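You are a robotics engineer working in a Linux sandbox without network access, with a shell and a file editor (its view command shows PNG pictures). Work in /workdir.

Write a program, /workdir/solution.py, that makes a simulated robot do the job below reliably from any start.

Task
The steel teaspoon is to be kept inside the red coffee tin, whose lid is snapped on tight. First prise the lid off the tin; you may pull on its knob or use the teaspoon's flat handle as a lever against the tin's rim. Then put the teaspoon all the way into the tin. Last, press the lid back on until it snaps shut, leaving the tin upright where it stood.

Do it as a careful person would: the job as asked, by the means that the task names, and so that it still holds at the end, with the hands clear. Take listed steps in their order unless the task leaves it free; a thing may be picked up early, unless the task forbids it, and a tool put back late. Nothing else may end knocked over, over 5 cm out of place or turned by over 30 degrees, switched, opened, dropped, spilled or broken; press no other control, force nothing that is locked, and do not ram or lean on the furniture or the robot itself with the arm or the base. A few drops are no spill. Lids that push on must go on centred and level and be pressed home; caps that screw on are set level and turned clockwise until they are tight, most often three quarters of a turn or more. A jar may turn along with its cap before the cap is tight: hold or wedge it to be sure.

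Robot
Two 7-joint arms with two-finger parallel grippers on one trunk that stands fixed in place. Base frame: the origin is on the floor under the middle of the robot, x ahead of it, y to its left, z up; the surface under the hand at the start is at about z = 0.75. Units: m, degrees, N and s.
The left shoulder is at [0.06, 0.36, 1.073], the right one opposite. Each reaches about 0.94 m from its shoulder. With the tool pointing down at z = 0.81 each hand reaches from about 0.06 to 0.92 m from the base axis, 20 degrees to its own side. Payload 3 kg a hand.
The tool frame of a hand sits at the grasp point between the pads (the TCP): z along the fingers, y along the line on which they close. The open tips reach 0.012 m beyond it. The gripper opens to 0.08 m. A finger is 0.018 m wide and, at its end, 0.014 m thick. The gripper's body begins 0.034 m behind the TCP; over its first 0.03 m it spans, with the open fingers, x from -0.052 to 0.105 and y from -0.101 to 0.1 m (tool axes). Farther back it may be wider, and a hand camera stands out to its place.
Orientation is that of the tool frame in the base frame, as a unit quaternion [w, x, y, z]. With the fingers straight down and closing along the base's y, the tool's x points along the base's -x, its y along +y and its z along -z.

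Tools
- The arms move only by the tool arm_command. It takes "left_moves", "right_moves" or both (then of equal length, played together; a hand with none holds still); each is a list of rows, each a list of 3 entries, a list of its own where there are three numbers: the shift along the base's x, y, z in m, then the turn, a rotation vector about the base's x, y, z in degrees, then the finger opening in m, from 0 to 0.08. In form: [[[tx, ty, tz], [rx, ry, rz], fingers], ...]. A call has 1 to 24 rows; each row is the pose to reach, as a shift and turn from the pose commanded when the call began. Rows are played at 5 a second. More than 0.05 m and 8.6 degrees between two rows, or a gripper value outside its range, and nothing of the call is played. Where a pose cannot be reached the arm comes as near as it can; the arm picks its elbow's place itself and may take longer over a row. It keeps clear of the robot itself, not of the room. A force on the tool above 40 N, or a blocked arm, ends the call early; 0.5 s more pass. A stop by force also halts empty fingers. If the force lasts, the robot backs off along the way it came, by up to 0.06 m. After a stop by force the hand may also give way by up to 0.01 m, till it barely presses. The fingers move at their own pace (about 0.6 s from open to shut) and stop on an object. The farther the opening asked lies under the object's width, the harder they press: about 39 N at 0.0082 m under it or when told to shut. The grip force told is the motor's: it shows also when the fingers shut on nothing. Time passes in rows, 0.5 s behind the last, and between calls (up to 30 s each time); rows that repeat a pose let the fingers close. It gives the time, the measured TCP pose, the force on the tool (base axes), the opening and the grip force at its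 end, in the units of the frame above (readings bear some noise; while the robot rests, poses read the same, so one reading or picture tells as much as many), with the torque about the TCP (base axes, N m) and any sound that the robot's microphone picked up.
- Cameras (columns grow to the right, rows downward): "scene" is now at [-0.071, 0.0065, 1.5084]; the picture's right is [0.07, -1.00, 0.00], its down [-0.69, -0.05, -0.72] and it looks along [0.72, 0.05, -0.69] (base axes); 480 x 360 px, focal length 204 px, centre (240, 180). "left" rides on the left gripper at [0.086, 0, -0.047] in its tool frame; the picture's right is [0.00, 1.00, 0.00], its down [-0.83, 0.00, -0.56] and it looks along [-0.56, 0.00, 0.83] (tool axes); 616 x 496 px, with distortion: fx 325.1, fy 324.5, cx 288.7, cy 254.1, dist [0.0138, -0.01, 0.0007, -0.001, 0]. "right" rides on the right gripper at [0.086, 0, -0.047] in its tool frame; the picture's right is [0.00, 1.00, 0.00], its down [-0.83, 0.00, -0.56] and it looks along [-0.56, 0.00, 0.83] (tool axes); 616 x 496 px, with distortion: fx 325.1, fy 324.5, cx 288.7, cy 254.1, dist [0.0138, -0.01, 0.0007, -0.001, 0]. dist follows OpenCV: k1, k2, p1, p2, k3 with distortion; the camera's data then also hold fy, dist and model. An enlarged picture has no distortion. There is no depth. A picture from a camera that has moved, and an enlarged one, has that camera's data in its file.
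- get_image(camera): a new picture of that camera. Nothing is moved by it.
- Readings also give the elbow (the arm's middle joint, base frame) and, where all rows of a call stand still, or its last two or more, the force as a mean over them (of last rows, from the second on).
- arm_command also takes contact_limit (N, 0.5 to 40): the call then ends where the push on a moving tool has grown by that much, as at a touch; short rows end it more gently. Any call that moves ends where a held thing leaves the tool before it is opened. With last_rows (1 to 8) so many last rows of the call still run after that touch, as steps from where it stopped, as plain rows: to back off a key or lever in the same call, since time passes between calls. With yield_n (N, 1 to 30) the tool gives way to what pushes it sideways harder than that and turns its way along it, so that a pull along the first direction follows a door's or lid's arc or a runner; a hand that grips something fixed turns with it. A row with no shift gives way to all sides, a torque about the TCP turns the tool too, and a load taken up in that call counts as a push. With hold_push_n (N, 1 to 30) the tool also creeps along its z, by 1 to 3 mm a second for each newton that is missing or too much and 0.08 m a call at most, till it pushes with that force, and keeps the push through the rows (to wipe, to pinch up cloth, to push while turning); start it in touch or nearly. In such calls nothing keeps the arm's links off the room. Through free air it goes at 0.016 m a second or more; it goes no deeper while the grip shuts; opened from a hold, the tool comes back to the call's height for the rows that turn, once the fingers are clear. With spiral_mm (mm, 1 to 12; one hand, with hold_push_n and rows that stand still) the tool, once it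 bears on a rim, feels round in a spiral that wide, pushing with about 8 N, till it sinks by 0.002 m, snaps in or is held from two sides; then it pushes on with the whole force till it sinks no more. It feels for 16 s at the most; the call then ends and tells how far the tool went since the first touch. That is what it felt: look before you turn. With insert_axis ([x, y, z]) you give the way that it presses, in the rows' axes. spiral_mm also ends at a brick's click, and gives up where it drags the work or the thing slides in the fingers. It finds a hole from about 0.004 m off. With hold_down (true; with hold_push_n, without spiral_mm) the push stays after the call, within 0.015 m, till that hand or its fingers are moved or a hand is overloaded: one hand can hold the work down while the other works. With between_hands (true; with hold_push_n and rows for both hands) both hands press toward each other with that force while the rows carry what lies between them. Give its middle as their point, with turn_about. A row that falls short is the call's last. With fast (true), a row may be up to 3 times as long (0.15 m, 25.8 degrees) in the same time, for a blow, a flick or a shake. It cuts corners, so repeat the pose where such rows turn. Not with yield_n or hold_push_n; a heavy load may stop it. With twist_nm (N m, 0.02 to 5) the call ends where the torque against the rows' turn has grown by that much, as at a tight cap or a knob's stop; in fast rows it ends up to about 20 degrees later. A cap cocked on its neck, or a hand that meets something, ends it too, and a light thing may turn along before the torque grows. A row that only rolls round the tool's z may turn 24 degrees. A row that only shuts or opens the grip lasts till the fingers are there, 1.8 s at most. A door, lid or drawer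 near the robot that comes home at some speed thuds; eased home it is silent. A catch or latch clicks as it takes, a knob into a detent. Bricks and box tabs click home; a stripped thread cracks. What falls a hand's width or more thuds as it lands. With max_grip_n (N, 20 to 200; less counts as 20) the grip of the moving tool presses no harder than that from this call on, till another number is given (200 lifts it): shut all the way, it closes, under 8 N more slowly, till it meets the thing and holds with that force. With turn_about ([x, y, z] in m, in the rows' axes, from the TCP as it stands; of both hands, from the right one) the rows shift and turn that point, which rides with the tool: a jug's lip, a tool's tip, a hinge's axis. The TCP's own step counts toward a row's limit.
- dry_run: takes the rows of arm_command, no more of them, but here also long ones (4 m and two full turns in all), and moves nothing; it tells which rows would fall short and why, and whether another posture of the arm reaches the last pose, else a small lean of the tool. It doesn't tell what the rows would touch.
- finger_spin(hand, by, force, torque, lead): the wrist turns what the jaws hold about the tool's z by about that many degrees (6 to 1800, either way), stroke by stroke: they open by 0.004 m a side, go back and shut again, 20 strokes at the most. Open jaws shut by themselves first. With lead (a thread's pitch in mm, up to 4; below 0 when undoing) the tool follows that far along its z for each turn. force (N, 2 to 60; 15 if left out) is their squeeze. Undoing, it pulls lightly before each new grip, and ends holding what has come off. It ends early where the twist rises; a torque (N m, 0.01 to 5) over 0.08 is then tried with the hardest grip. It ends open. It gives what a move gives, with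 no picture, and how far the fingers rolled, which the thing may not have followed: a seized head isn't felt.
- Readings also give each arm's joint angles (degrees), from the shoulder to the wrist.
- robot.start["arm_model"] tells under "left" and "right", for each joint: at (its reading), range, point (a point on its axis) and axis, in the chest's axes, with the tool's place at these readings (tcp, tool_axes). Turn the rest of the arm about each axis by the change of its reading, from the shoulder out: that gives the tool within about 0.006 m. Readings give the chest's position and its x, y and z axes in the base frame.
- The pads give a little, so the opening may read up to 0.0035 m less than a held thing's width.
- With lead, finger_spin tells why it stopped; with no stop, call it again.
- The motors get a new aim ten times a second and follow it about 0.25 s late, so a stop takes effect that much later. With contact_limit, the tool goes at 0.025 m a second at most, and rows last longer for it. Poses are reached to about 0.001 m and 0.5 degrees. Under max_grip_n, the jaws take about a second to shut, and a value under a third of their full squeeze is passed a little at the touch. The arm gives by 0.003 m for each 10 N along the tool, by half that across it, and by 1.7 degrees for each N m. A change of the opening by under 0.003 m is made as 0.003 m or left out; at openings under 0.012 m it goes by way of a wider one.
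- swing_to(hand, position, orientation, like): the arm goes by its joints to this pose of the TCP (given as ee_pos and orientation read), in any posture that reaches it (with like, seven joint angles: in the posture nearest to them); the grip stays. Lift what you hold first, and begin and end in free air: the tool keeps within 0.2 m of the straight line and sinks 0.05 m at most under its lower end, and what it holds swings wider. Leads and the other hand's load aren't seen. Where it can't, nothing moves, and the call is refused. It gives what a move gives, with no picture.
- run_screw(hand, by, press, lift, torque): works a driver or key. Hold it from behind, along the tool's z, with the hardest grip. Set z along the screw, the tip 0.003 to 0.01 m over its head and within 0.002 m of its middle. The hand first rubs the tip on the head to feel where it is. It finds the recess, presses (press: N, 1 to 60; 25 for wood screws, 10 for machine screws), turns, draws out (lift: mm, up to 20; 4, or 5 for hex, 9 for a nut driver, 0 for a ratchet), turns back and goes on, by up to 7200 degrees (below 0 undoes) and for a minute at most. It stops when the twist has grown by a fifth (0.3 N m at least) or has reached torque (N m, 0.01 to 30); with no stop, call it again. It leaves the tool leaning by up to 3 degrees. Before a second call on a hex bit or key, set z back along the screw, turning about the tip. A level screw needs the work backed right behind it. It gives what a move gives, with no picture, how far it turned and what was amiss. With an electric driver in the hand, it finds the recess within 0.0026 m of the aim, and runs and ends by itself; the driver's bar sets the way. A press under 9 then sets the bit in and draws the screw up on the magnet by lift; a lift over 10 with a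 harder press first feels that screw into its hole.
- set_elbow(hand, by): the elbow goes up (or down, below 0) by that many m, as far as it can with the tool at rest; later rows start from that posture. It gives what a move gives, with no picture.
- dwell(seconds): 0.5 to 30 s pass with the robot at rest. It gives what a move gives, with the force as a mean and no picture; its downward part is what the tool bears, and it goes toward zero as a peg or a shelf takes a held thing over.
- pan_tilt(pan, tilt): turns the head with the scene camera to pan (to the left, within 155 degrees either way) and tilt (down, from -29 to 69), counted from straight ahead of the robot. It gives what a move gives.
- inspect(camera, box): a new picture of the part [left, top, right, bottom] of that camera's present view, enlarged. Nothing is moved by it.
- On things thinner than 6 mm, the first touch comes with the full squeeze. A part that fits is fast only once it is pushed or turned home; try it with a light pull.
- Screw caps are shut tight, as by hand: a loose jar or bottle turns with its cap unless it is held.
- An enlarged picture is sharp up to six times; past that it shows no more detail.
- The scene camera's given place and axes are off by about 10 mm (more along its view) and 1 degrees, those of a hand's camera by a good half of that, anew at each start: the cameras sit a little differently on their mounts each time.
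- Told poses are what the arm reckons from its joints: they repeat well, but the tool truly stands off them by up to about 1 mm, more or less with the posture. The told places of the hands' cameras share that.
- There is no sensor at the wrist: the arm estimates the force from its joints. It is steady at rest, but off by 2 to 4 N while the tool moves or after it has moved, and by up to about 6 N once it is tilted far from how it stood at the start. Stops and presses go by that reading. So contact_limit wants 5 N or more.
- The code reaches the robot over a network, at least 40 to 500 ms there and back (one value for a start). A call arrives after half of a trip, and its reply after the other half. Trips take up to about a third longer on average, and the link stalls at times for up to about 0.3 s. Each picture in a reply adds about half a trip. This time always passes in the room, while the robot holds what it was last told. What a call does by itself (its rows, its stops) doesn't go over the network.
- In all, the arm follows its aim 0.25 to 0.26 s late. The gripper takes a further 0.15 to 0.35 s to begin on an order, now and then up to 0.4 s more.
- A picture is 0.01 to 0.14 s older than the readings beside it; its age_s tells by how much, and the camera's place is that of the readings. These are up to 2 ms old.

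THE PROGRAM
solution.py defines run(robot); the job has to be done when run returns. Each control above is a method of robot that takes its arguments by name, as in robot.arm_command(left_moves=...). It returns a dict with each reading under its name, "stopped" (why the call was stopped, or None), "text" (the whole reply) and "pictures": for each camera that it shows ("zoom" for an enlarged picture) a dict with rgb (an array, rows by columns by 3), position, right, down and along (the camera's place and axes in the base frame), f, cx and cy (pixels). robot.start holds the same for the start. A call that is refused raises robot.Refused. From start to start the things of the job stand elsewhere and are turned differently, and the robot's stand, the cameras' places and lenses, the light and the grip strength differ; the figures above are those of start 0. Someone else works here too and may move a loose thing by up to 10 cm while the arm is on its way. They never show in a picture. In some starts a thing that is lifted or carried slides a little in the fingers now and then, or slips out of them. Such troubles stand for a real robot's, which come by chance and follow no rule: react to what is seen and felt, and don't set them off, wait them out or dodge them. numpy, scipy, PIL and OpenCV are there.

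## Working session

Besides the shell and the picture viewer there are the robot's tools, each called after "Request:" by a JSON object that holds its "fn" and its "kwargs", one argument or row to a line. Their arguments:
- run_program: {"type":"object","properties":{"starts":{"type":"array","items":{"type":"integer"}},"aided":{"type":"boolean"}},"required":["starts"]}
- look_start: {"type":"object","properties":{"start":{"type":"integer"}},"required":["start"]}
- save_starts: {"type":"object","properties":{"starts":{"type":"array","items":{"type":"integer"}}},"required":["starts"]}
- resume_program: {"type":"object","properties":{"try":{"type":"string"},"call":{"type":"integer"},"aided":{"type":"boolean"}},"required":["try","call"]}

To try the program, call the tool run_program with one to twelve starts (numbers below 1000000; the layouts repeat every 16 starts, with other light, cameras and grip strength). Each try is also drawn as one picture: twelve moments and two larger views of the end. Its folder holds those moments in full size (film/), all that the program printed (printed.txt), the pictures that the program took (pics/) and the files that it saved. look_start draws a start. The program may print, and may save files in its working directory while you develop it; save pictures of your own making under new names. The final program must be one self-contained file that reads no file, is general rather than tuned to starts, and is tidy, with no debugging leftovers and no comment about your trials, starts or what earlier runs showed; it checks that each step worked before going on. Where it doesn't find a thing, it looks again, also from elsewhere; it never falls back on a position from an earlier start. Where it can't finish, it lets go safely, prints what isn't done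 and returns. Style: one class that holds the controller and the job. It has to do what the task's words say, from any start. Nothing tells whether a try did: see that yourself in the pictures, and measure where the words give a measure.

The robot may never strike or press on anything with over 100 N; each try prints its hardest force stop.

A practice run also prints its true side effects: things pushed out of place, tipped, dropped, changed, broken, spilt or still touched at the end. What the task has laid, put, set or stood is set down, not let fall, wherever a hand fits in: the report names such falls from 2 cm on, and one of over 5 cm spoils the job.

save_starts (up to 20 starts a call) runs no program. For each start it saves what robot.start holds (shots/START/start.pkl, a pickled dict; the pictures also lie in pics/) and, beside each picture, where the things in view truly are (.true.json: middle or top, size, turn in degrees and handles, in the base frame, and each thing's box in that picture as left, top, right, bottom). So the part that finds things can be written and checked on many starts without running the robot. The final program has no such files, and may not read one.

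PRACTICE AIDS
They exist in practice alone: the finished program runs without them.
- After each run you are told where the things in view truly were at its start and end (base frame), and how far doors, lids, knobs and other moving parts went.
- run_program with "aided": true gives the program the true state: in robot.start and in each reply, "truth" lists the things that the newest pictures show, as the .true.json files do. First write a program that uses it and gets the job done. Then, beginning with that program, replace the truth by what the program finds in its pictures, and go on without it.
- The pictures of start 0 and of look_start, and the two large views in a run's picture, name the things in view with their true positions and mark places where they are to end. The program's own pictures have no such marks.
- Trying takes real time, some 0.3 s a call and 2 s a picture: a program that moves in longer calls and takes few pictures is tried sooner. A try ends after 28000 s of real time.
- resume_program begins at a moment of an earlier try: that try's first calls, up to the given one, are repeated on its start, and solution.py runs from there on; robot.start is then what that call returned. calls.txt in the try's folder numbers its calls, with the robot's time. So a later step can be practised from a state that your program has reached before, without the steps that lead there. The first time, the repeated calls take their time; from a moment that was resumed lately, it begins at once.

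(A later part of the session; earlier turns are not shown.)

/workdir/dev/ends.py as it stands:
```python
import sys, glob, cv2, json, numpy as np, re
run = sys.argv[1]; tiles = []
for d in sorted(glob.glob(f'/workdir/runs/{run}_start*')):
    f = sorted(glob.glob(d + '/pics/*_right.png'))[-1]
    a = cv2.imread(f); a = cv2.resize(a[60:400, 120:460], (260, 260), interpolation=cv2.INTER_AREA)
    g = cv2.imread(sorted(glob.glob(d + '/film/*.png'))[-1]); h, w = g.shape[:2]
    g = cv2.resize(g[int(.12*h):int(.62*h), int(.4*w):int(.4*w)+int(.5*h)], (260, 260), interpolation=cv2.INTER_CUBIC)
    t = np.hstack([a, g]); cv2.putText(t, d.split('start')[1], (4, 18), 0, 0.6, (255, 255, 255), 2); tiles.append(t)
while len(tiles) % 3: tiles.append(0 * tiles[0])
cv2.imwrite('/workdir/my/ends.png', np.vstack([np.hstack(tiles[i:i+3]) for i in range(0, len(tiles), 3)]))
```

View /workdir/my/ends.png

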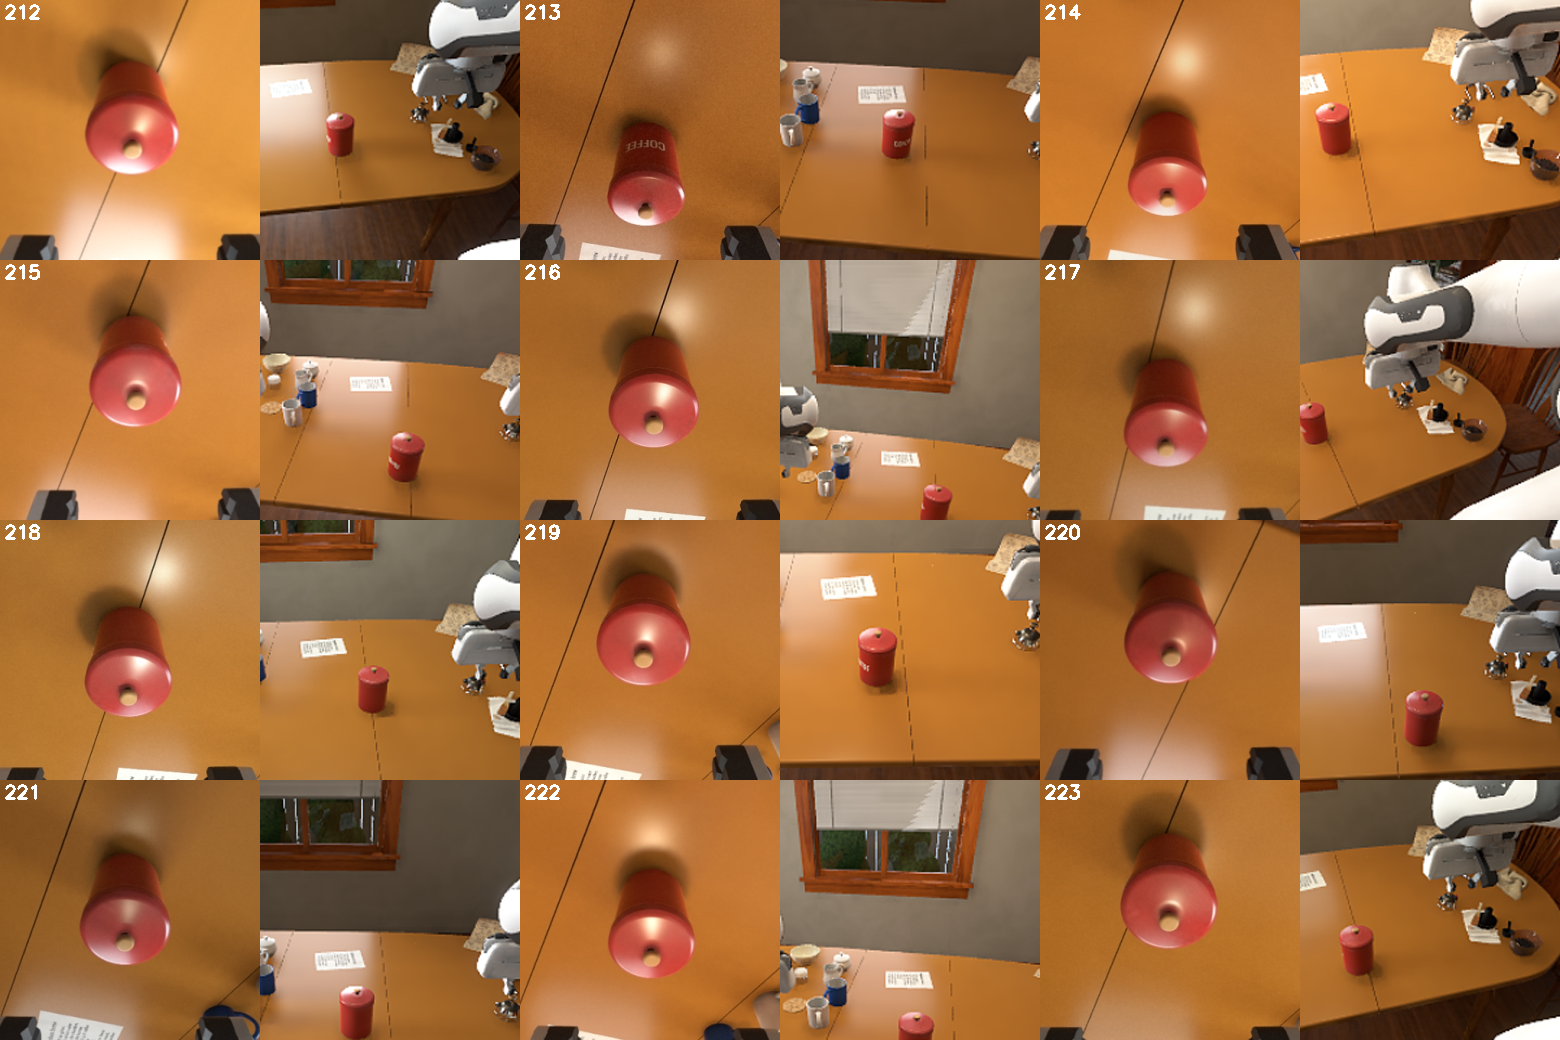

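View /workdir/runs/048_start220/film.png

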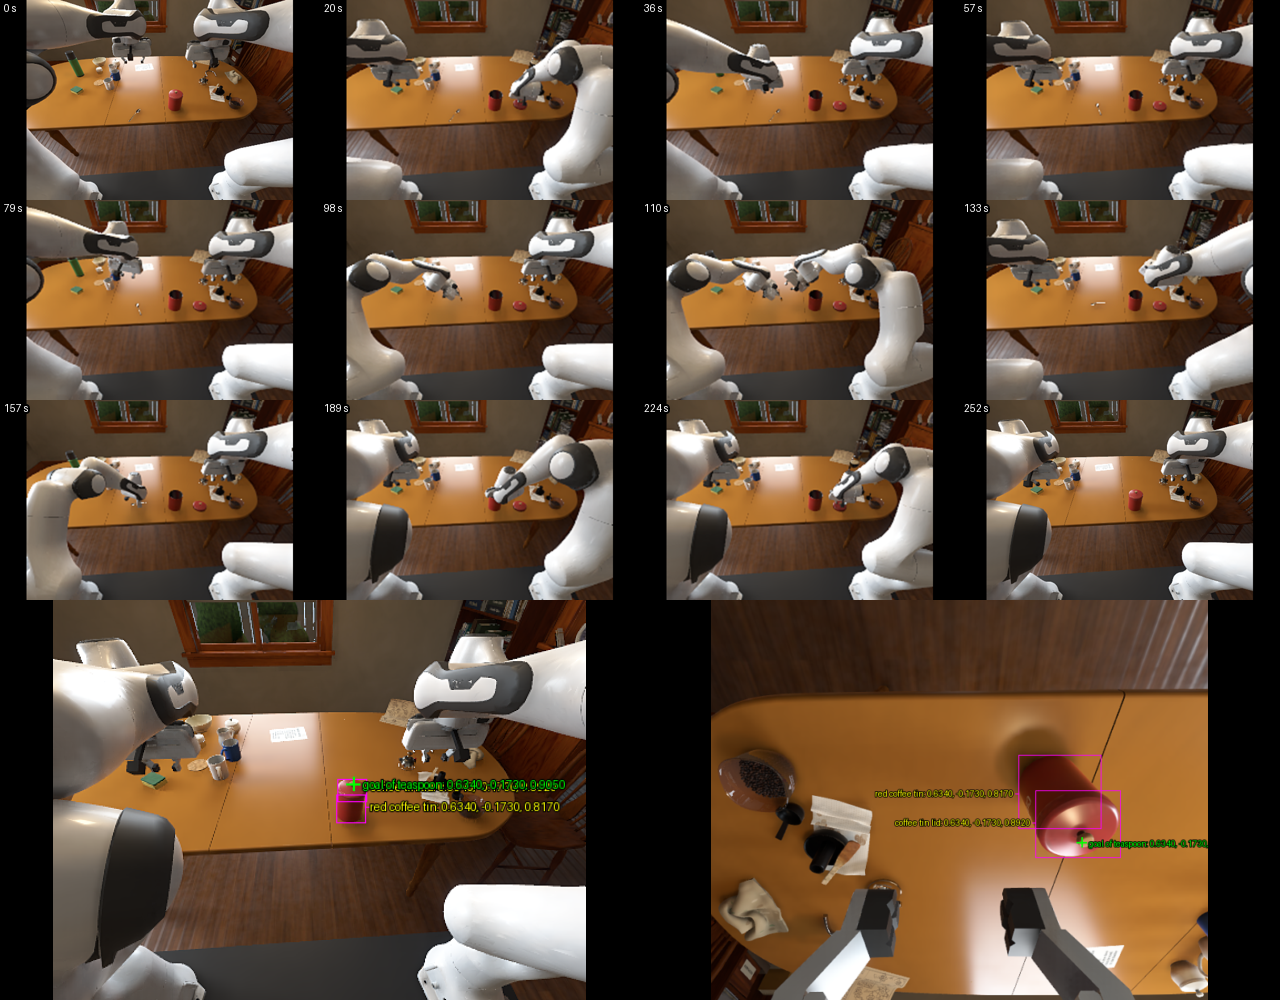

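```bash
cd /workdir && ls runs/048_start220/pics/*.png | xargs -n1 basename | tr '\n' ' '; python3 - <<'E'
import cv2, glob, numpy as np
fs = sorted(glob.glob('/workdir/runs/048_start220/film/*.png'))
T=[]
for i in (5,6,8):
    g = cv2.imread(fs[i]); h,w = g.shape[:2]
    T.append(cv2.resize(g[int(.25*h):int(.65*h), int(.28*w):int(.62*w)], (520,460), interpolation=cv2.INTER_CUBIC))
cv2.imwrite('/workdir/my/a.png', np.hstack(T))
E
sed -n 25,85p runs/048_start220/calls.txt | tr '\n' ';'
```

```text
000_left.png 000_right.png 000_scene.png 002_left.png 004_right.png 007_right.png 009_right.png 014_right.png 017_right.png 024_right.png 029_left.png 034_left.png 039_left.png 049_right.png 051_right.png 056_right.png 062_left.png 066_left.png 071_left.png 093_right.png 095_right.png 100_right.png 105_left.png 109_left.png 113_left.png 130_right.png 144_right.png 148_right.png 150_right.png 153_right.png 158_right.png 161_right.png 165_right.png 167_right.png 179_right.png 25 36.2 s arm_command;26 37.8 s arm_command;27 39.3 s arm_command;28 39.4 s get_image;29 41.1 s arm_command;30 42.8 s arm_command;31 44.2 s arm_command;32 44.2 s get_image;33 46.5 s arm_command;34 47.4 s arm_command;35 50.9 s arm_command;36 52.6 s arm_command;37 57.2 s arm_command;38 58.0 s arm_command;39 59.5 s arm_command;40 59.6 s get_image;41 61.4 s arm_command;42 61.4 s get_image;43 66.3 s arm_command;44 68.6 s arm_command;45 69.4 s arm_command;46 69.4 s get_image;47 74.0 s arm_command;48 76.4 s arm_command;49 79.1 s arm_command;50 79.2 s get_image;51 84.8 s arm_command;52 86.4 s arm_command;53 86.5 s get_image;54 88.2 s arm_command;55 89.7 s arm_command;56 90.9 s arm_command;57 90.9 s get_image;58 93.2 s arm_command;59 94.1 s arm_command;60 98.1 s arm_command;61 101.2 s arm_command;62 102.1 s arm_command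;63 103.7 s arm_command;64 106.0 s arm_command;65 108.2 s arm_command;66 109.6 s arm_command;67 110.5 s arm_command;68 113.5 s arm_command;69 115.8 s arm_command;70 120.0 s arm_command;71 122.1 s arm_command;72 125.1 s arm_command;73 126.7 s arm_command;74 126.7 s get_image;75 128.3 s arm_command;76 128.4 s get_image;77 133.3 s arm_command;78 135.6 s arm_command;79 136.4 s arm_command;80 136.4 s get_image;81 141.1 s arm_command;82 143.4 s arm_command;83 145.4 s arm_command;84 145.4 s get_image;85 148.5 s arm_command;
```

View /workdir/my/a.png

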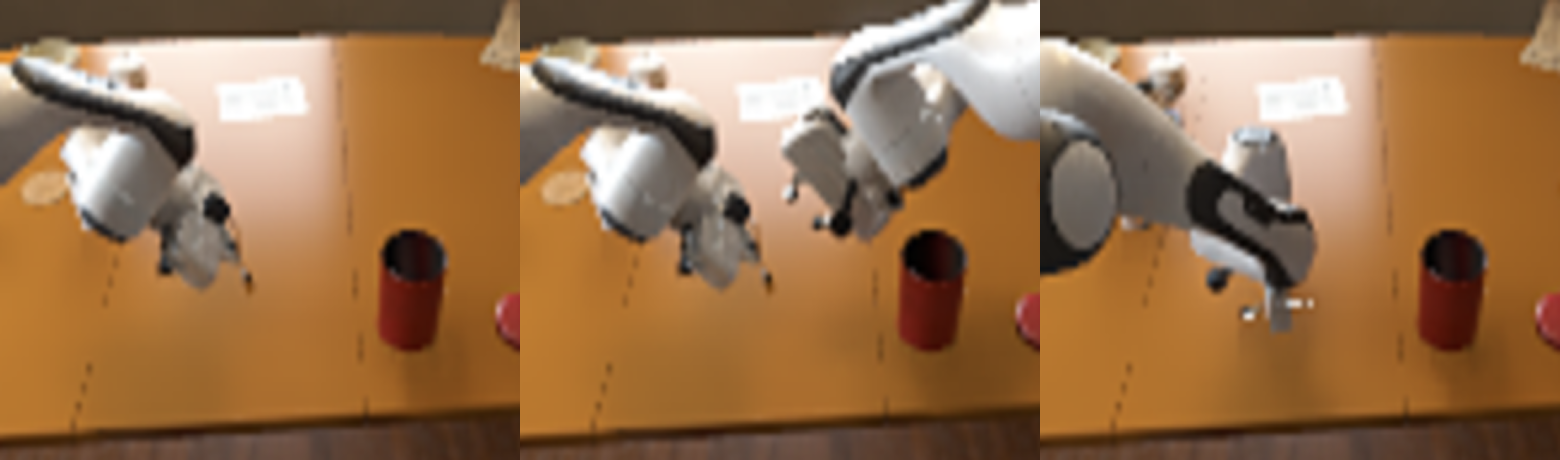

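Request:
{"fn": "run_program", "kwargs": {
  "starts": [224,225,226,227,228,229,230,231,232,233,234,235]
}}

```text
start 224: the program ran to its end; ended at 150 s after 91 calls; force stops 0; side effects: none; picture: runs/049_start224/film.png
truly, at the start (base frame, m): red coffee tin middle [0.844, -0.033, 0.817], turned -160.0 degrees; teaspoon middle [0.803, 0.192, 0.757], turned 145.0 degrees; coffee tin lid middle [0.844, -0.033, 0.893], turned -160.0 degrees; mug middle [0.85, 0.4, 0.797], turned -160.0 degrees
truly, at the end (base frame, m): red coffee tin middle [0.844, -0.033, 0.817], turned -160.0 degrees; teaspoon middle [0.843, -0.032, 0.806], turned 47.0 degrees
truly, parts that move: gas knob turns from 0 (shut) to 120 (open) degrees: 0 at the start, 0 to 0 on the way, 0 at the end; igniter button slides from 0 (shut) to 4 (open) mm: -0 at the start, -0 to -0 on the way, -0 at the end
The spoon is in the shut tin.

start 225: the program ran to its end; ended at 149 s after 91 calls; force stops 0; side effects: none; picture: runs/049_start225/film.png
truly, at the start (base frame, m): red coffee tin middle [0.849, -0.125, 0.817], turned -160.0 degrees; teaspoon middle [0.579, -0.048, 0.757], turned 84.0 degrees; coffee tin lid middle [0.849, -0.125, 0.893], turned -160.0 degrees
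truly, at the end (base frame, m): red coffee tin middle [0.849, -0.125, 0.817], turned -160.0 degrees; teaspoon middle [0.85, -0.127, 0.807], turned 39.0 degrees
truly, parts that move: gas knob turns from 0 (shut) to 120 (open) degrees: 0 at the start, 0 to 0 on the way, 0 at the end; igniter button slides from 0 (shut) to 4 (open) mm: -0 at the start, -0 to -0 on the way, -0 at the end
The spoon is in the shut tin.

start 226: the program ran to its end; ended at 218 s after 132 calls; force stops 0; side effects: none; picture: runs/049_start226/film.png
truly, at the start (base frame, m): red coffee tin middle [0.77, -0.003, 0.817], turned 33.0 degrees; teaspoon middle [0.559, 0.118, 0.757], turned 122.0 degrees; coffee tin lid middle [0.77, -0.003, 0.893], turned 33.0 degrees
truly, at the end (base frame, m): red coffee tin middle [0.77, -0.003, 0.817], turned 33.0 degrees; teaspoon middle [0.76, -0.008, 0.815], turned 32.0 degrees
Mishap: the spoon is not where it was.
Mishap: the spoon slipped out of the left hand.
The spoon is in the shut tin.

start 227: the program ran to its end; ended at 213 s after 117 calls; force stops 0; side effects: none; picture: runs/049_start227/film.png
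truly, at the start (base frame, m): red coffee tin middle [0.687, -0.034, 0.817], turned 179.0 degrees; teaspoon middle [0.638, 0.092, 0.757], turned -22.0 degrees; coffee tin lid middle [0.687, -0.034, 0.893], turned 179.0 degrees; mug middle [0.85, 0.35, 0.797], turned -160.0 degrees
truly, at the end (base frame, m): red coffee tin middle [0.687, -0.034, 0.817], turned 179.0 degrees; teaspoon middle [0.688, -0.035, 0.807], turned 54.0 degrees
truly, parts that move: gas knob turns from 0 (shut) to 120 (open) degrees: 0 at the start, 0 to 0 on the way, 0 at the end
Mishap: the spoon slipped out of the left hand.
The spoon is in the shut tin.

start 228: the program ran to its end; ended at 171 s after 90 calls; force stops 0; side effects: none; picture: runs/049_start228/film.png
truly, at the start (base frame, m): red coffee tin middle [0.776, -0.119, 0.817], turned 176.0 degrees; teaspoon middle [0.591, 0.087, 0.757], turned 78.0 degrees; coffee tin lid middle [0.776, -0.119, 0.893], turned 176.0 degrees
truly, at the end (base frame, m): red coffee tin middle [0.776, -0.119, 0.817], turned 176.0 degrees; teaspoon middle [0.769, -0.123, 0.814], turned 31.0 degrees; coffee tin lid middle [0.776, -0.119, 0.893], turned -167.0 degrees
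truly, parts that move: gas knob turns from 0 (shut) to 120 (open) degrees: 0 at the start, 0 to 0 on the way, 0 at the end; igniter button slides from 0 (shut) to 4 (open) mm: -0 at the start, -0 to -0 on the way, -0 at the end
The spoon is in the shut tin.

start 229: the program ran to its end; ended at 320 s after 165 calls; force stops 0; side effects: none; picture: runs/049_start229/film.png
truly, at the start (base frame, m): red coffee tin middle [0.857, -0.034, 0.817], turned -65.0 degrees; teaspoon middle [0.558, 0.044, 0.757], turned -99.0 degrees; coffee tin lid middle [0.857, -0.034, 0.893], turned -65.0 degrees
truly, at the end (base frame, m): red coffee tin middle [0.857, -0.034, 0.817], turned -65.0 degrees; teaspoon middle [0.85, -0.038, 0.813], turned 38.0 degrees
truly, parts that move: gas knob turns from 0 (shut) to 120 (open) degrees: 0 at the start, 0 to 0 on the way, 0 at the end; igniter button slides from 0 (shut) to 4 (open) mm: -0 at the start, -0 to -0 on the way, -0 at the end
Mishap: the spoon slipped out of the left hand.
Mishap: the spoon slipped out of the left hand.
Mishap: the spoon slipped out of the left hand.
The spoon is in the shut tin.

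start 230: the program ran to its end; ended at 209 s after 114 calls; force stops 0; side effects: none; picture: runs/049_start230/film.png
truly, at the start (base frame, m): red coffee tin middle [0.821, -0.022, 0.817], turned 67.0 degrees; teaspoon middle [0.544, 0.136, 0.757], turned 51.0 degrees; coffee tin lid middle [0.821, -0.022, 0.893], turned 67.0 degrees
truly, at the end (base frame, m): red coffee tin middle [0.821, -0.022, 0.817], turned 67.0 degrees; teaspoon middle [0.814, -0.03, 0.815], turned 33.0 degrees
truly, parts that move: gas knob turns from 0 (shut) to 120 (open) degrees: 0 at the start, 0 to 0 on the way, 0 at the end; igniter button slides from 0 (shut) to 4 (open) mm: -0 at the start, -0 to -0 on the way, -0 at the end
Mishap: the spoon slipped out of the left hand.
The spoon is in the shut tin.

start 231: the program ran to its end; ended at 140 s after 90 calls; force stops 0; side effects: none; picture: runs/049_start231/film.png
truly, at the start (base frame, m): red coffee tin middle [0.674, -0.112, 0.817], turned -147.0 degrees; teaspoon middle [0.652, 0.106, 0.757], turned 109.0 degrees; coffee tin lid middle [0.674, -0.112, 0.893], turned -147.0 degrees
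truly, at the end (base frame, m): red coffee tin middle [0.674, -0.112, 0.817], turned -147.0 degrees; teaspoon middle [0.668, -0.116, 0.813], turned 14.0 degrees; coffee tin lid middle [0.674, -0.113, 0.892], turned -129.0 degrees
truly, parts that move: gas knob turns from 0 (shut) to 120 (open) degrees: 0 at the start, 0 to 0 on the way, 0 at the end; igniter button slides from 0 (shut) to 4 (open) mm: -0 at the start, -0 to -0 on the way, -0 at the end
The spoon is in the shut tin.

start 232: the program ran to its end; ended at 153 s after 92 calls; force stops 0; side effects: none; picture: runs/049_start232/film.png
truly, at the start (base frame, m): red coffee tin middle [0.795, -0.126, 0.817], turned 171.0 degrees; teaspoon middle [0.759, 0.201, 0.757], turned -53.0 degrees; coffee tin lid middle [0.795, -0.126, 0.893], turned 171.0 degrees
truly, at the end (base frame, m): red coffee tin middle [0.795, -0.126, 0.817], turned 171.0 degrees; teaspoon middle [0.794, -0.127, 0.804], turned 17.0 degrees
truly, parts that move: gas knob turns from 0 (shut) to 120 (open) degrees: 0 at the start, 0 to 0 on the way, 0 at the end; igniter button slides from 0 (shut) to 4 (open) mm: -0 at the start, -0 to -0 on the way, -0 at the end
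The spoon is in the shut tin.

start 233: the program ran to its end; ended at 219 s after 115 calls; force stops 0; side effects: none; picture: runs/049_start233/film.png
truly, at the start (base frame, m): red coffee tin middle [0.84, -0.155, 0.817], turned -179.0 degrees; teaspoon middle [0.625, 0.001, 0.757], turned -134.0 degrees; mug middle [0.85, 0.3, 0.797], turned -160.0 degrees; coffee tin lid middle [0.84, -0.155, 0.893], turned -179.0 degrees
truly, at the end (base frame, m): red coffee tin middle [0.84, -0.155, 0.817], turned -179.0 degrees; teaspoon middle [0.83, -0.158, 0.815], turned 24.0 degrees
truly, parts that move: gas knob turns from 0 (shut) to 120 (open) degrees: 0 at the start, 0 to 0 on the way, 0 at the end; igniter button slides from 0 (shut) to 4 (open) mm: -0 at the start, -0 to -0 on the way, -0 at the end
Mishap: the spoon slipped out of the left hand.
The spoon is in the shut tin.

start 234: the program ran to its end; ended at 168 s after 92 calls; force stops 0; side effects: none; picture: runs/049_start234/film.png
truly, at the start (base frame, m): red coffee tin middle [0.819, -0.147, 0.817], turned 33.0 degrees; teaspoon middle [0.56, 0.041, 0.757], turned -44.0 degrees; coffee tin lid middle [0.819, -0.147, 0.893], turned 33.0 degrees
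truly, at the end (base frame, m): red coffee tin middle [0.819, -0.147, 0.817], turned 33.0 degrees; teaspoon middle [0.811, -0.154, 0.814], turned 24.0 degrees
truly, parts that move: gas knob turns from 0 (shut) to 120 (open) degrees: 0 at the start, 0 to 0 on the way, 0 at the end; igniter button slides from 0 (shut) to 4 (open) mm: -0 at the start, -0 to -0 on the way, -0 at the end
The spoon is in the shut tin.

start 235: the program ran to its end; ended at 166 s after 91 calls; force stops 0; side effects: none; picture: runs/049_start235/film.png
truly, at the start (base frame, m): red coffee tin middle [0.697, -0.052, 0.817], turned -151.0 degrees; teaspoon middle [0.508, 0.042, 0.757], turned 123.0 degrees; coffee tin lid middle [0.697, -0.052, 0.893], turned -151.0 degrees; mug middle [0.8, 0.35, 0.797], turned -160.0 degrees
truly, at the end (base frame, m): red coffee tin middle [0.697, -0.052, 0.817], turned -151.0 degrees; teaspoon middle [0.686, -0.055, 0.815], turned 32.0 degrees; coffee tin lid middle [0.697, -0.052, 0.892], turned -136.0 degrees
truly, parts that move: gas knob turns from 0 (shut) to 120 (open) degrees: 0 at the start, 0 to 0 on the way, 0 at the end; igniter button slides from 0 (shut) to 4 (open) mm: -0 at the start, -0 to -0 on the way, -0 at the end
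The spoon is in the shut tin.
```

Request:
{"fn": "run_program", "kwargs": {
  "starts": [236,237,238,239,240,241,242,243,244,245,246,247]
}}

```text
start 236: the program ran to its end; ended at 174 s after 100 calls; force stops 0; side effects: none; picture: runs/050_start236/film.png
truly, at the start (base frame, m): red coffee tin middle [0.634, -0.173, 0.817], turned 24.0 degrees; teaspoon middle [0.559, 0.148, 0.757], turned -35.0 degrees; coffee tin lid middle [0.634, -0.173, 0.893], turned 24.0 degrees
truly, at the end (base frame, m): red coffee tin middle [0.634, -0.173, 0.817], turned 24.0 degrees; teaspoon middle [0.637, -0.177, 0.807], turned 31.0 degrees; coffee tin lid middle [0.634, -0.173, 0.893], turned 59.0 degrees
truly, parts that move: igniter button slides from 0 (shut) to 4 (open) mm: -0 at the start, -0 to -0 on the way, -0 at the end; gas knob turns from 0 (shut) to 120 (open) degrees: 0 at the start, 0 to 0 on the way, 0 at the end
The spoon is in the shut tin.

start 237: the program ran to its end; ended at 251 s after 147 calls; force stops 0; side effects: none; picture: runs/050_start237/film.png
truly, at the start (base frame, m): red coffee tin middle [0.755, -0.028, 0.817], turned 74.0 degrees; teaspoon middle [0.633, 0.073, 0.757], turned -91.0 degrees; coffee tin lid middle [0.755, -0.028, 0.893], turned 74.0 degrees
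truly, at the end (base frame, m): red coffee tin middle [0.755, -0.028, 0.817], turned 74.0 degrees; teaspoon middle [0.754, -0.027, 0.806], turned 50.0 degrees
truly, parts that move: gas knob turns from 0 (shut) to 120 (open) degrees: 0 at the start, 0 to 0 on the way, 0 at the end; igniter button slides from 0 (shut) to 4 (open) mm: -0 at the start, -0 to -0 on the way, -0 at the end
Mishap: the spoon slipped out of the right hand.
Mishap: the spoon is not where it was.
The spoon is in the shut tin.

start 238: the program ran to its end; ended at 155 s after 91 calls; force stops 0; side effects: none; picture: runs/050_start238/film.png
truly, at the start (base frame, m): red coffee tin middle [0.758, -0.005, 0.817], turned 66.0 degrees; teaspoon middle [0.698, 0.17, 0.757], turned 142.0 degrees; coffee tin lid middle [0.758, -0.005, 0.893], turned 66.0 degrees
truly, at the end (base frame, m): red coffee tin middle [0.758, -0.005, 0.817], turned 66.0 degrees; teaspoon middle [0.76, -0.007, 0.806], turned 42.0 degrees
truly, parts that move: gas knob turns from 0 (shut) to 120 (open) degrees: 0 at the start, 0 to 0 on the way, 0 at the end
The spoon is in the shut tin.

start 239: the program ran to its end; ended at 150 s after 90 calls; force stops 0; side effects: none; picture: runs/050_start239/film.png
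truly, at the start (base frame, m): red coffee tin middle [0.639, -0.115, 0.817], turned 154.0 degrees; teaspoon middle [0.513, 0.065, 0.757], turned 96.0 degrees; coffee tin lid middle [0.639, -0.115, 0.893], turned 154.0 degrees
truly, at the end (base frame, m): red coffee tin middle [0.639, -0.115, 0.817], turned 154.0 degrees; teaspoon middle [0.63, -0.118, 0.815], turned 29.0 degrees; coffee tin lid middle [0.639, -0.115, 0.893], turned 173.0 degrees
truly, parts that move: gas knob turns from 0 (shut) to 120 (open) degrees: 0 at the start, 0 to 0 on the way, 0 at the end; igniter button slides from 0 (shut) to 4 (open) mm: -0 at the start, -0 to -0 on the way, -0 at the end
The spoon is in the shut tin.

start 240: the program ran to its end; ended at 317 s after 149 calls; force stops 0; side effects: none; picture: runs/050_start240/film.png
truly, at the start (base frame, m): red coffee tin middle [0.844, -0.033, 0.817], turned -160.0 degrees; teaspoon middle [0.803, 0.192, 0.757], turned 145.0 degrees
truly, at the end (base frame, m): red coffee tin middle [0.844, -0.033, 0.817], turned -160.0 degrees; teaspoon middle [0.844, -0.033, 0.806], turned 45.0 degrees
truly, parts that move: gas knob turns from 0 (shut) to 120 (open) degrees: 0 at the start, 0 to 0 on the way, 0 at the end; igniter button slides from 0 (shut) to 4 (open) mm: -0 at the start, -0 to -0 on the way, -0 at the end
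Mishap: the spoon is not where it was.
Mishap: the spoon slipped out of the left hand.
Mishap: the lid slipped out of the right hand.
The spoon is in the shut tin.

start 241: the program ran to its end; ended at 156 s after 91 calls; force stops 0; side effects: none; picture: runs/050_start241/film.png
truly, at the start (base frame, m): red coffee tin middle [0.849, -0.125, 0.817], turned -160.0 degrees; teaspoon middle [0.579, -0.048, 0.757], turned 84.0 degrees; coffee tin lid middle [0.849, -0.125, 0.893], turned -160.0 degrees
truly, at the end (base frame, m): red coffee tin middle [0.849, -0.125, 0.817], turned -160.0 degrees; teaspoon middle [0.84, -0.126, 0.814], turned 23.0 degrees
truly, parts that move: gas knob turns from 0 (shut) to 120 (open) degrees: 0 at the start, 0 to 0 on the way, 0 at the end; igniter button slides from 0 (shut) to 4 (open) mm: -0 at the start, -0 to -0 on the way, -0 at the end
The spoon is in the shut tin.

start 242: the program ran to its end; ended at 227 s after 125 calls; force stops 0; side effects: none; picture: runs/050_start242/film.png
truly, at the start (base frame, m): red coffee tin middle [0.77, -0.003, 0.817], turned 33.0 degrees; teaspoon middle [0.559, 0.118, 0.757], turned 122.0 degrees; coffee tin lid middle [0.77, -0.003, 0.893], turned 33.0 degrees
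truly, at the end (base frame, m): red coffee tin middle [0.77, -0.003, 0.817], turned 33.0 degrees; teaspoon middle [0.761, -0.007, 0.815], turned 34.0 degrees
Mishap: the spoon is not where it was.
Mishap: the lid slipped out of the right hand.
The spoon is in the shut tin.

start 243: the program ran to its end; ended at 287 s after 169 calls; force stops 0; side effects: none; picture: runs/050_start243/film.png
truly, at the start (base frame, m): red coffee tin middle [0.687, -0.034, 0.817], turned 179.0 degrees; teaspoon middle [0.638, 0.092, 0.757], turned -22.0 degrees; coffee tin lid middle [0.687, -0.034, 0.893], turned 179.0 degrees; mug middle [0.85, 0.35, 0.797], turned -160.0 degrees
truly, at the end (base frame, m): red coffee tin middle [0.687, -0.034, 0.817], turned 179.0 degrees; teaspoon middle [0.678, -0.033, 0.814], turned 4.0 degrees
truly, parts that move: gas knob turns from 0 (shut) to 120 (open) degrees: 0 at the start, 0 to 0 on the way, 0 at the end
Mishap: the spoon slipped out of the left hand.
Mishap: the spoon slipped out of the right hand.
The spoon is in the shut tin.

start 244: the program ran to its end; ended at 140 s after 90 calls; force stops 0; side effects: none; picture: runs/050_start244/film.png
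truly, at the start (base frame, m): red coffee tin middle [0.776, -0.119, 0.817], turned 176.0 degrees; teaspoon middle [0.591, 0.087, 0.757], turned 78.0 degrees; coffee tin lid middle [0.776, -0.119, 0.893], turned 176.0 degrees
truly, at the end (base frame, m): red coffee tin middle [0.776, -0.119, 0.817], turned 176.0 degrees; teaspoon middle [0.776, -0.119, 0.806], turned 28.0 degrees; coffee tin lid middle [0.776, -0.119, 0.892], turned -169.0 degrees
truly, parts that move: gas knob turns from 0 (shut) to 120 (open) degrees: 0 at the start, 0 to 0 on the way, 0 at the end; igniter button slides from 0 (shut) to 4 (open) mm: -0 at the start, -0 to -0 on the way, -0 at the end
The spoon is in the shut tin.

start 245: the program ran to its end; ended at 163 s after 92 calls; force stops 0; side effects: none; picture: runs/050_start245/film.png
truly, at the start (base frame, m): red coffee tin middle [0.857, -0.034, 0.817], turned -65.0 degrees; teaspoon middle [0.558, 0.044, 0.757], turned -99.0 degrees; mug middle [0.85, 0.35, 0.797], turned -160.0 degrees; coffee tin lid middle [0.857, -0.034, 0.893], turned -65.0 degrees
truly, at the end (base frame, m): red coffee tin middle [0.857, -0.034, 0.817], turned -65.0 degrees; teaspoon middle [0.857, -0.034, 0.806], turned 38.0 degrees
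truly, parts that move: gas knob turns from 0 (shut) to 120 (open) degrees: 0 at the start, 0 to 0 on the way, 0 at the end; igniter button slides from 0 (shut) to 4 (open) mm: -0 at the start, -0 to -0 on the way, -0 at the end
The spoon is in the shut tin.

start 246: the program ran to its end; ended at 172 s after 107 calls; force stops 0; side effects: none; picture: runs/050_start246/film.png
truly, at the start (base frame, m): red coffee tin middle [0.821, -0.022, 0.817], turned 67.0 degrees; teaspoon middle [0.544, 0.136, 0.757], turned 51.0 degrees; coffee tin lid middle [0.821, -0.022, 0.893], turned 67.0 degrees
truly, at the end (base frame, m): red coffee tin middle [0.821, -0.022, 0.817], turned 67.0 degrees; teaspoon middle [0.814, -0.03, 0.814], turned 34.0 degrees
truly, parts that move: gas knob turns from 0 (shut) to 120 (open) degrees: 0 at the start, 0 to 0 on the way, 0 at the end; igniter button slides from 0 (shut) to 4 (open) mm: -0 at the start, -0 to -0 on the way, -0 at the end
Mishap: the spoon is not where it was.
The spoon is in the shut tin.

start 247: the program ran to its end; ended at 142 s after 90 calls; force stops 0; side effects: none; picture: runs/050_start247/film.png
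truly, at the start (base frame, m): red coffee tin middle [0.674, -0.112, 0.817], turned -147.0 degrees; teaspoon middle [0.652, 0.106, 0.757], turned 109.0 degrees; coffee tin lid middle [0.674, -0.112, 0.893], turned -147.0 degrees
truly, at the end (base frame, m): red coffee tin middle [0.674, -0.112, 0.817], turned -147.0 degrees; teaspoon middle [0.675, -0.113, 0.806], turned 32.0 degrees; coffee tin lid middle [0.674, -0.111, 0.892], turned -129.0 degrees
truly, parts that move: gas knob turns from 0 (shut) to 120 (open) degrees: 0 at the start, 0 to 0 on the way, 0 at the end; igniter button slides from 0 (shut) to 4 (open) mm: -0 at the start, -0 to -0 on the way, -0 at the end
The spoon is in the shut tin.
```

```bash
cd /workdir && python3 dev/ends.py 049 && cp my/ends.png my/ends49.png && python3 dev/ends.py 050 && cp my/ends.png my/ends50.png
cat runs/04[89]_start*/printed.txt runs/050_start*/printed.txt | sort | uniq -c
echo "tries with a slip:"; grep -l slipped runs/04[89]_start*/printed.txt runs/050_start*/printed.txt | wc -l
echo "tries with spoon moved:"; grep -l "not where" runs/04[89]_start*/printed.txt runs/050_start*/printed.txt | wc -l
for d in runs/048_start212 runs/049_start224 runs/050_start247; do cmp $d/solution.py solution.py && echo same; done; grep -nE "truth|open\(|pickle|note" solution.py
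```

```text
      4 Mishap: the lid slipped out of the right hand.
      1 Mishap: the right hand did not get the spoon.
      8 Mishap: the spoon is not where it was.
     11 Mishap: the spoon slipped out of the left hand.
      2 Mishap: the spoon slipped out of the right hand.
     36 The spoon is in the shut tin.
tries with a slip:
12
tries with spoon moved:
8
same
same
same
```

View /workdir/my/ends49.png

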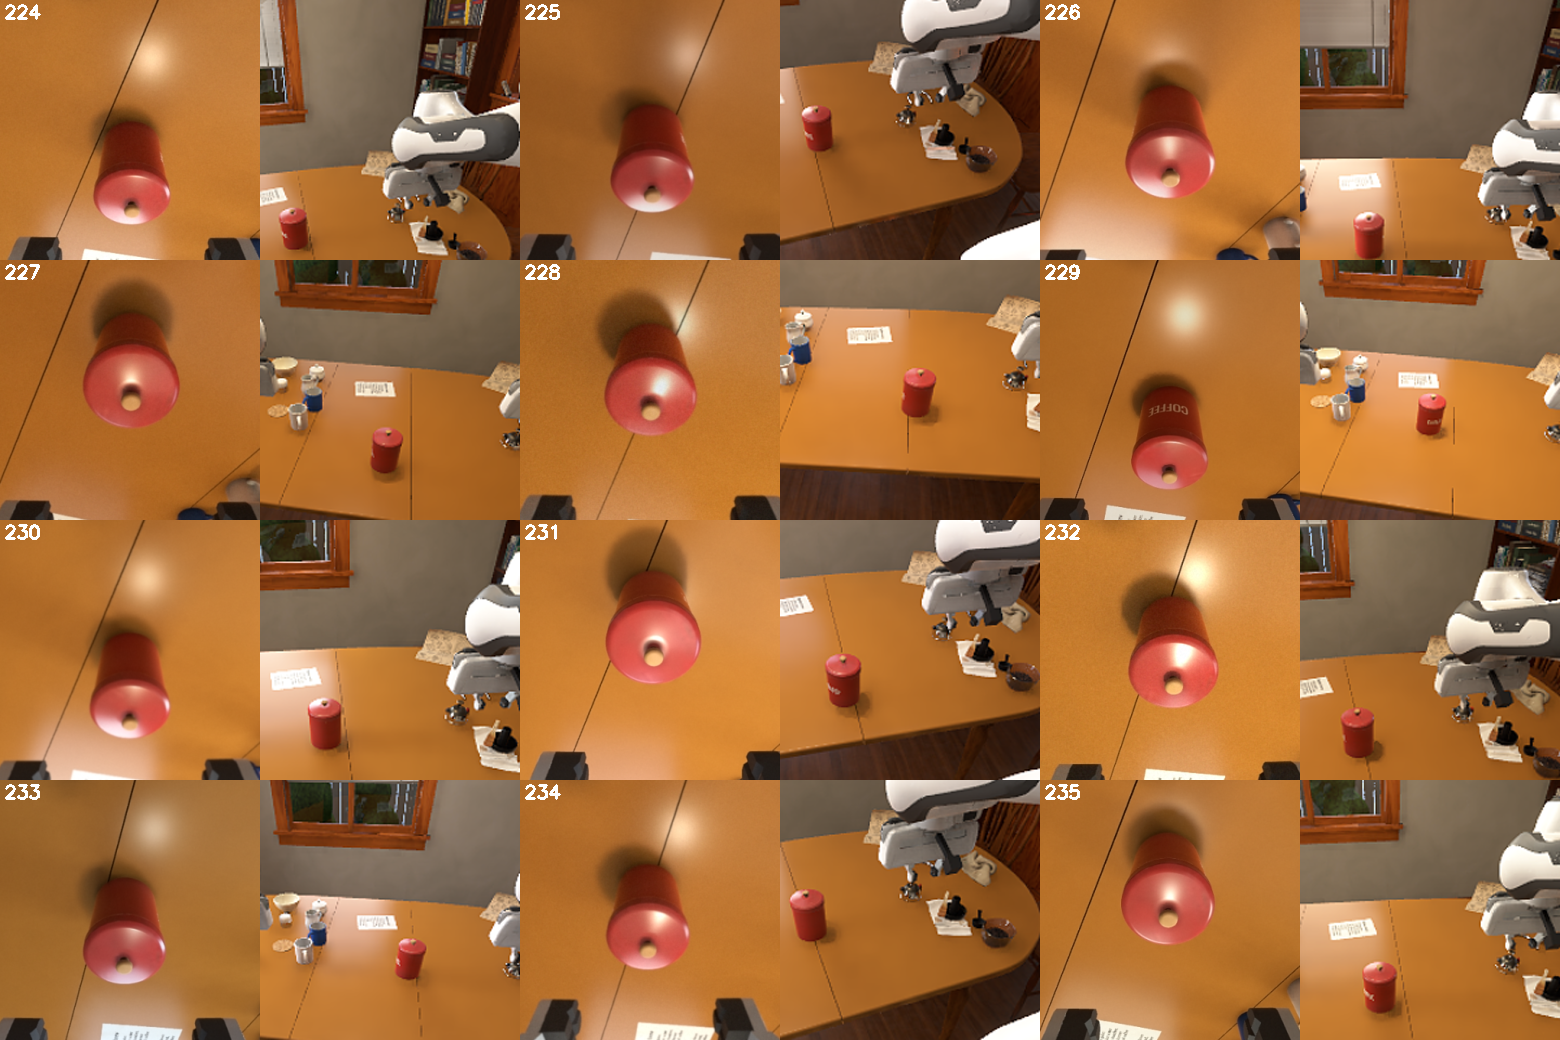

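View /workdir/my/ends50.png

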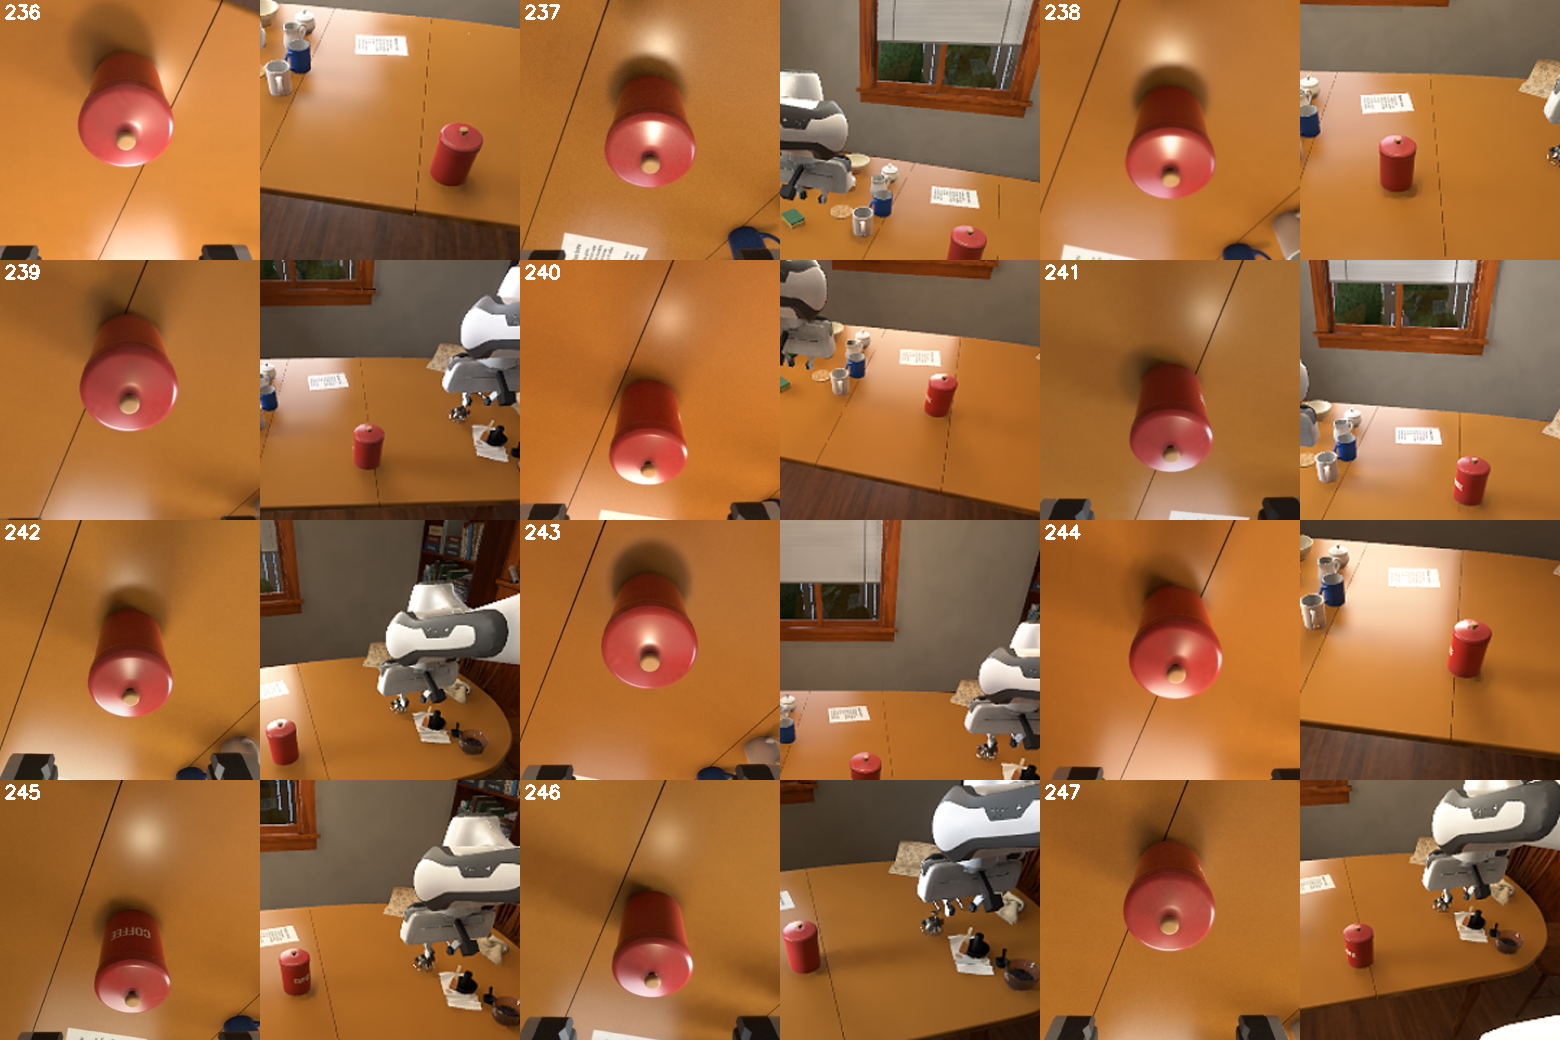

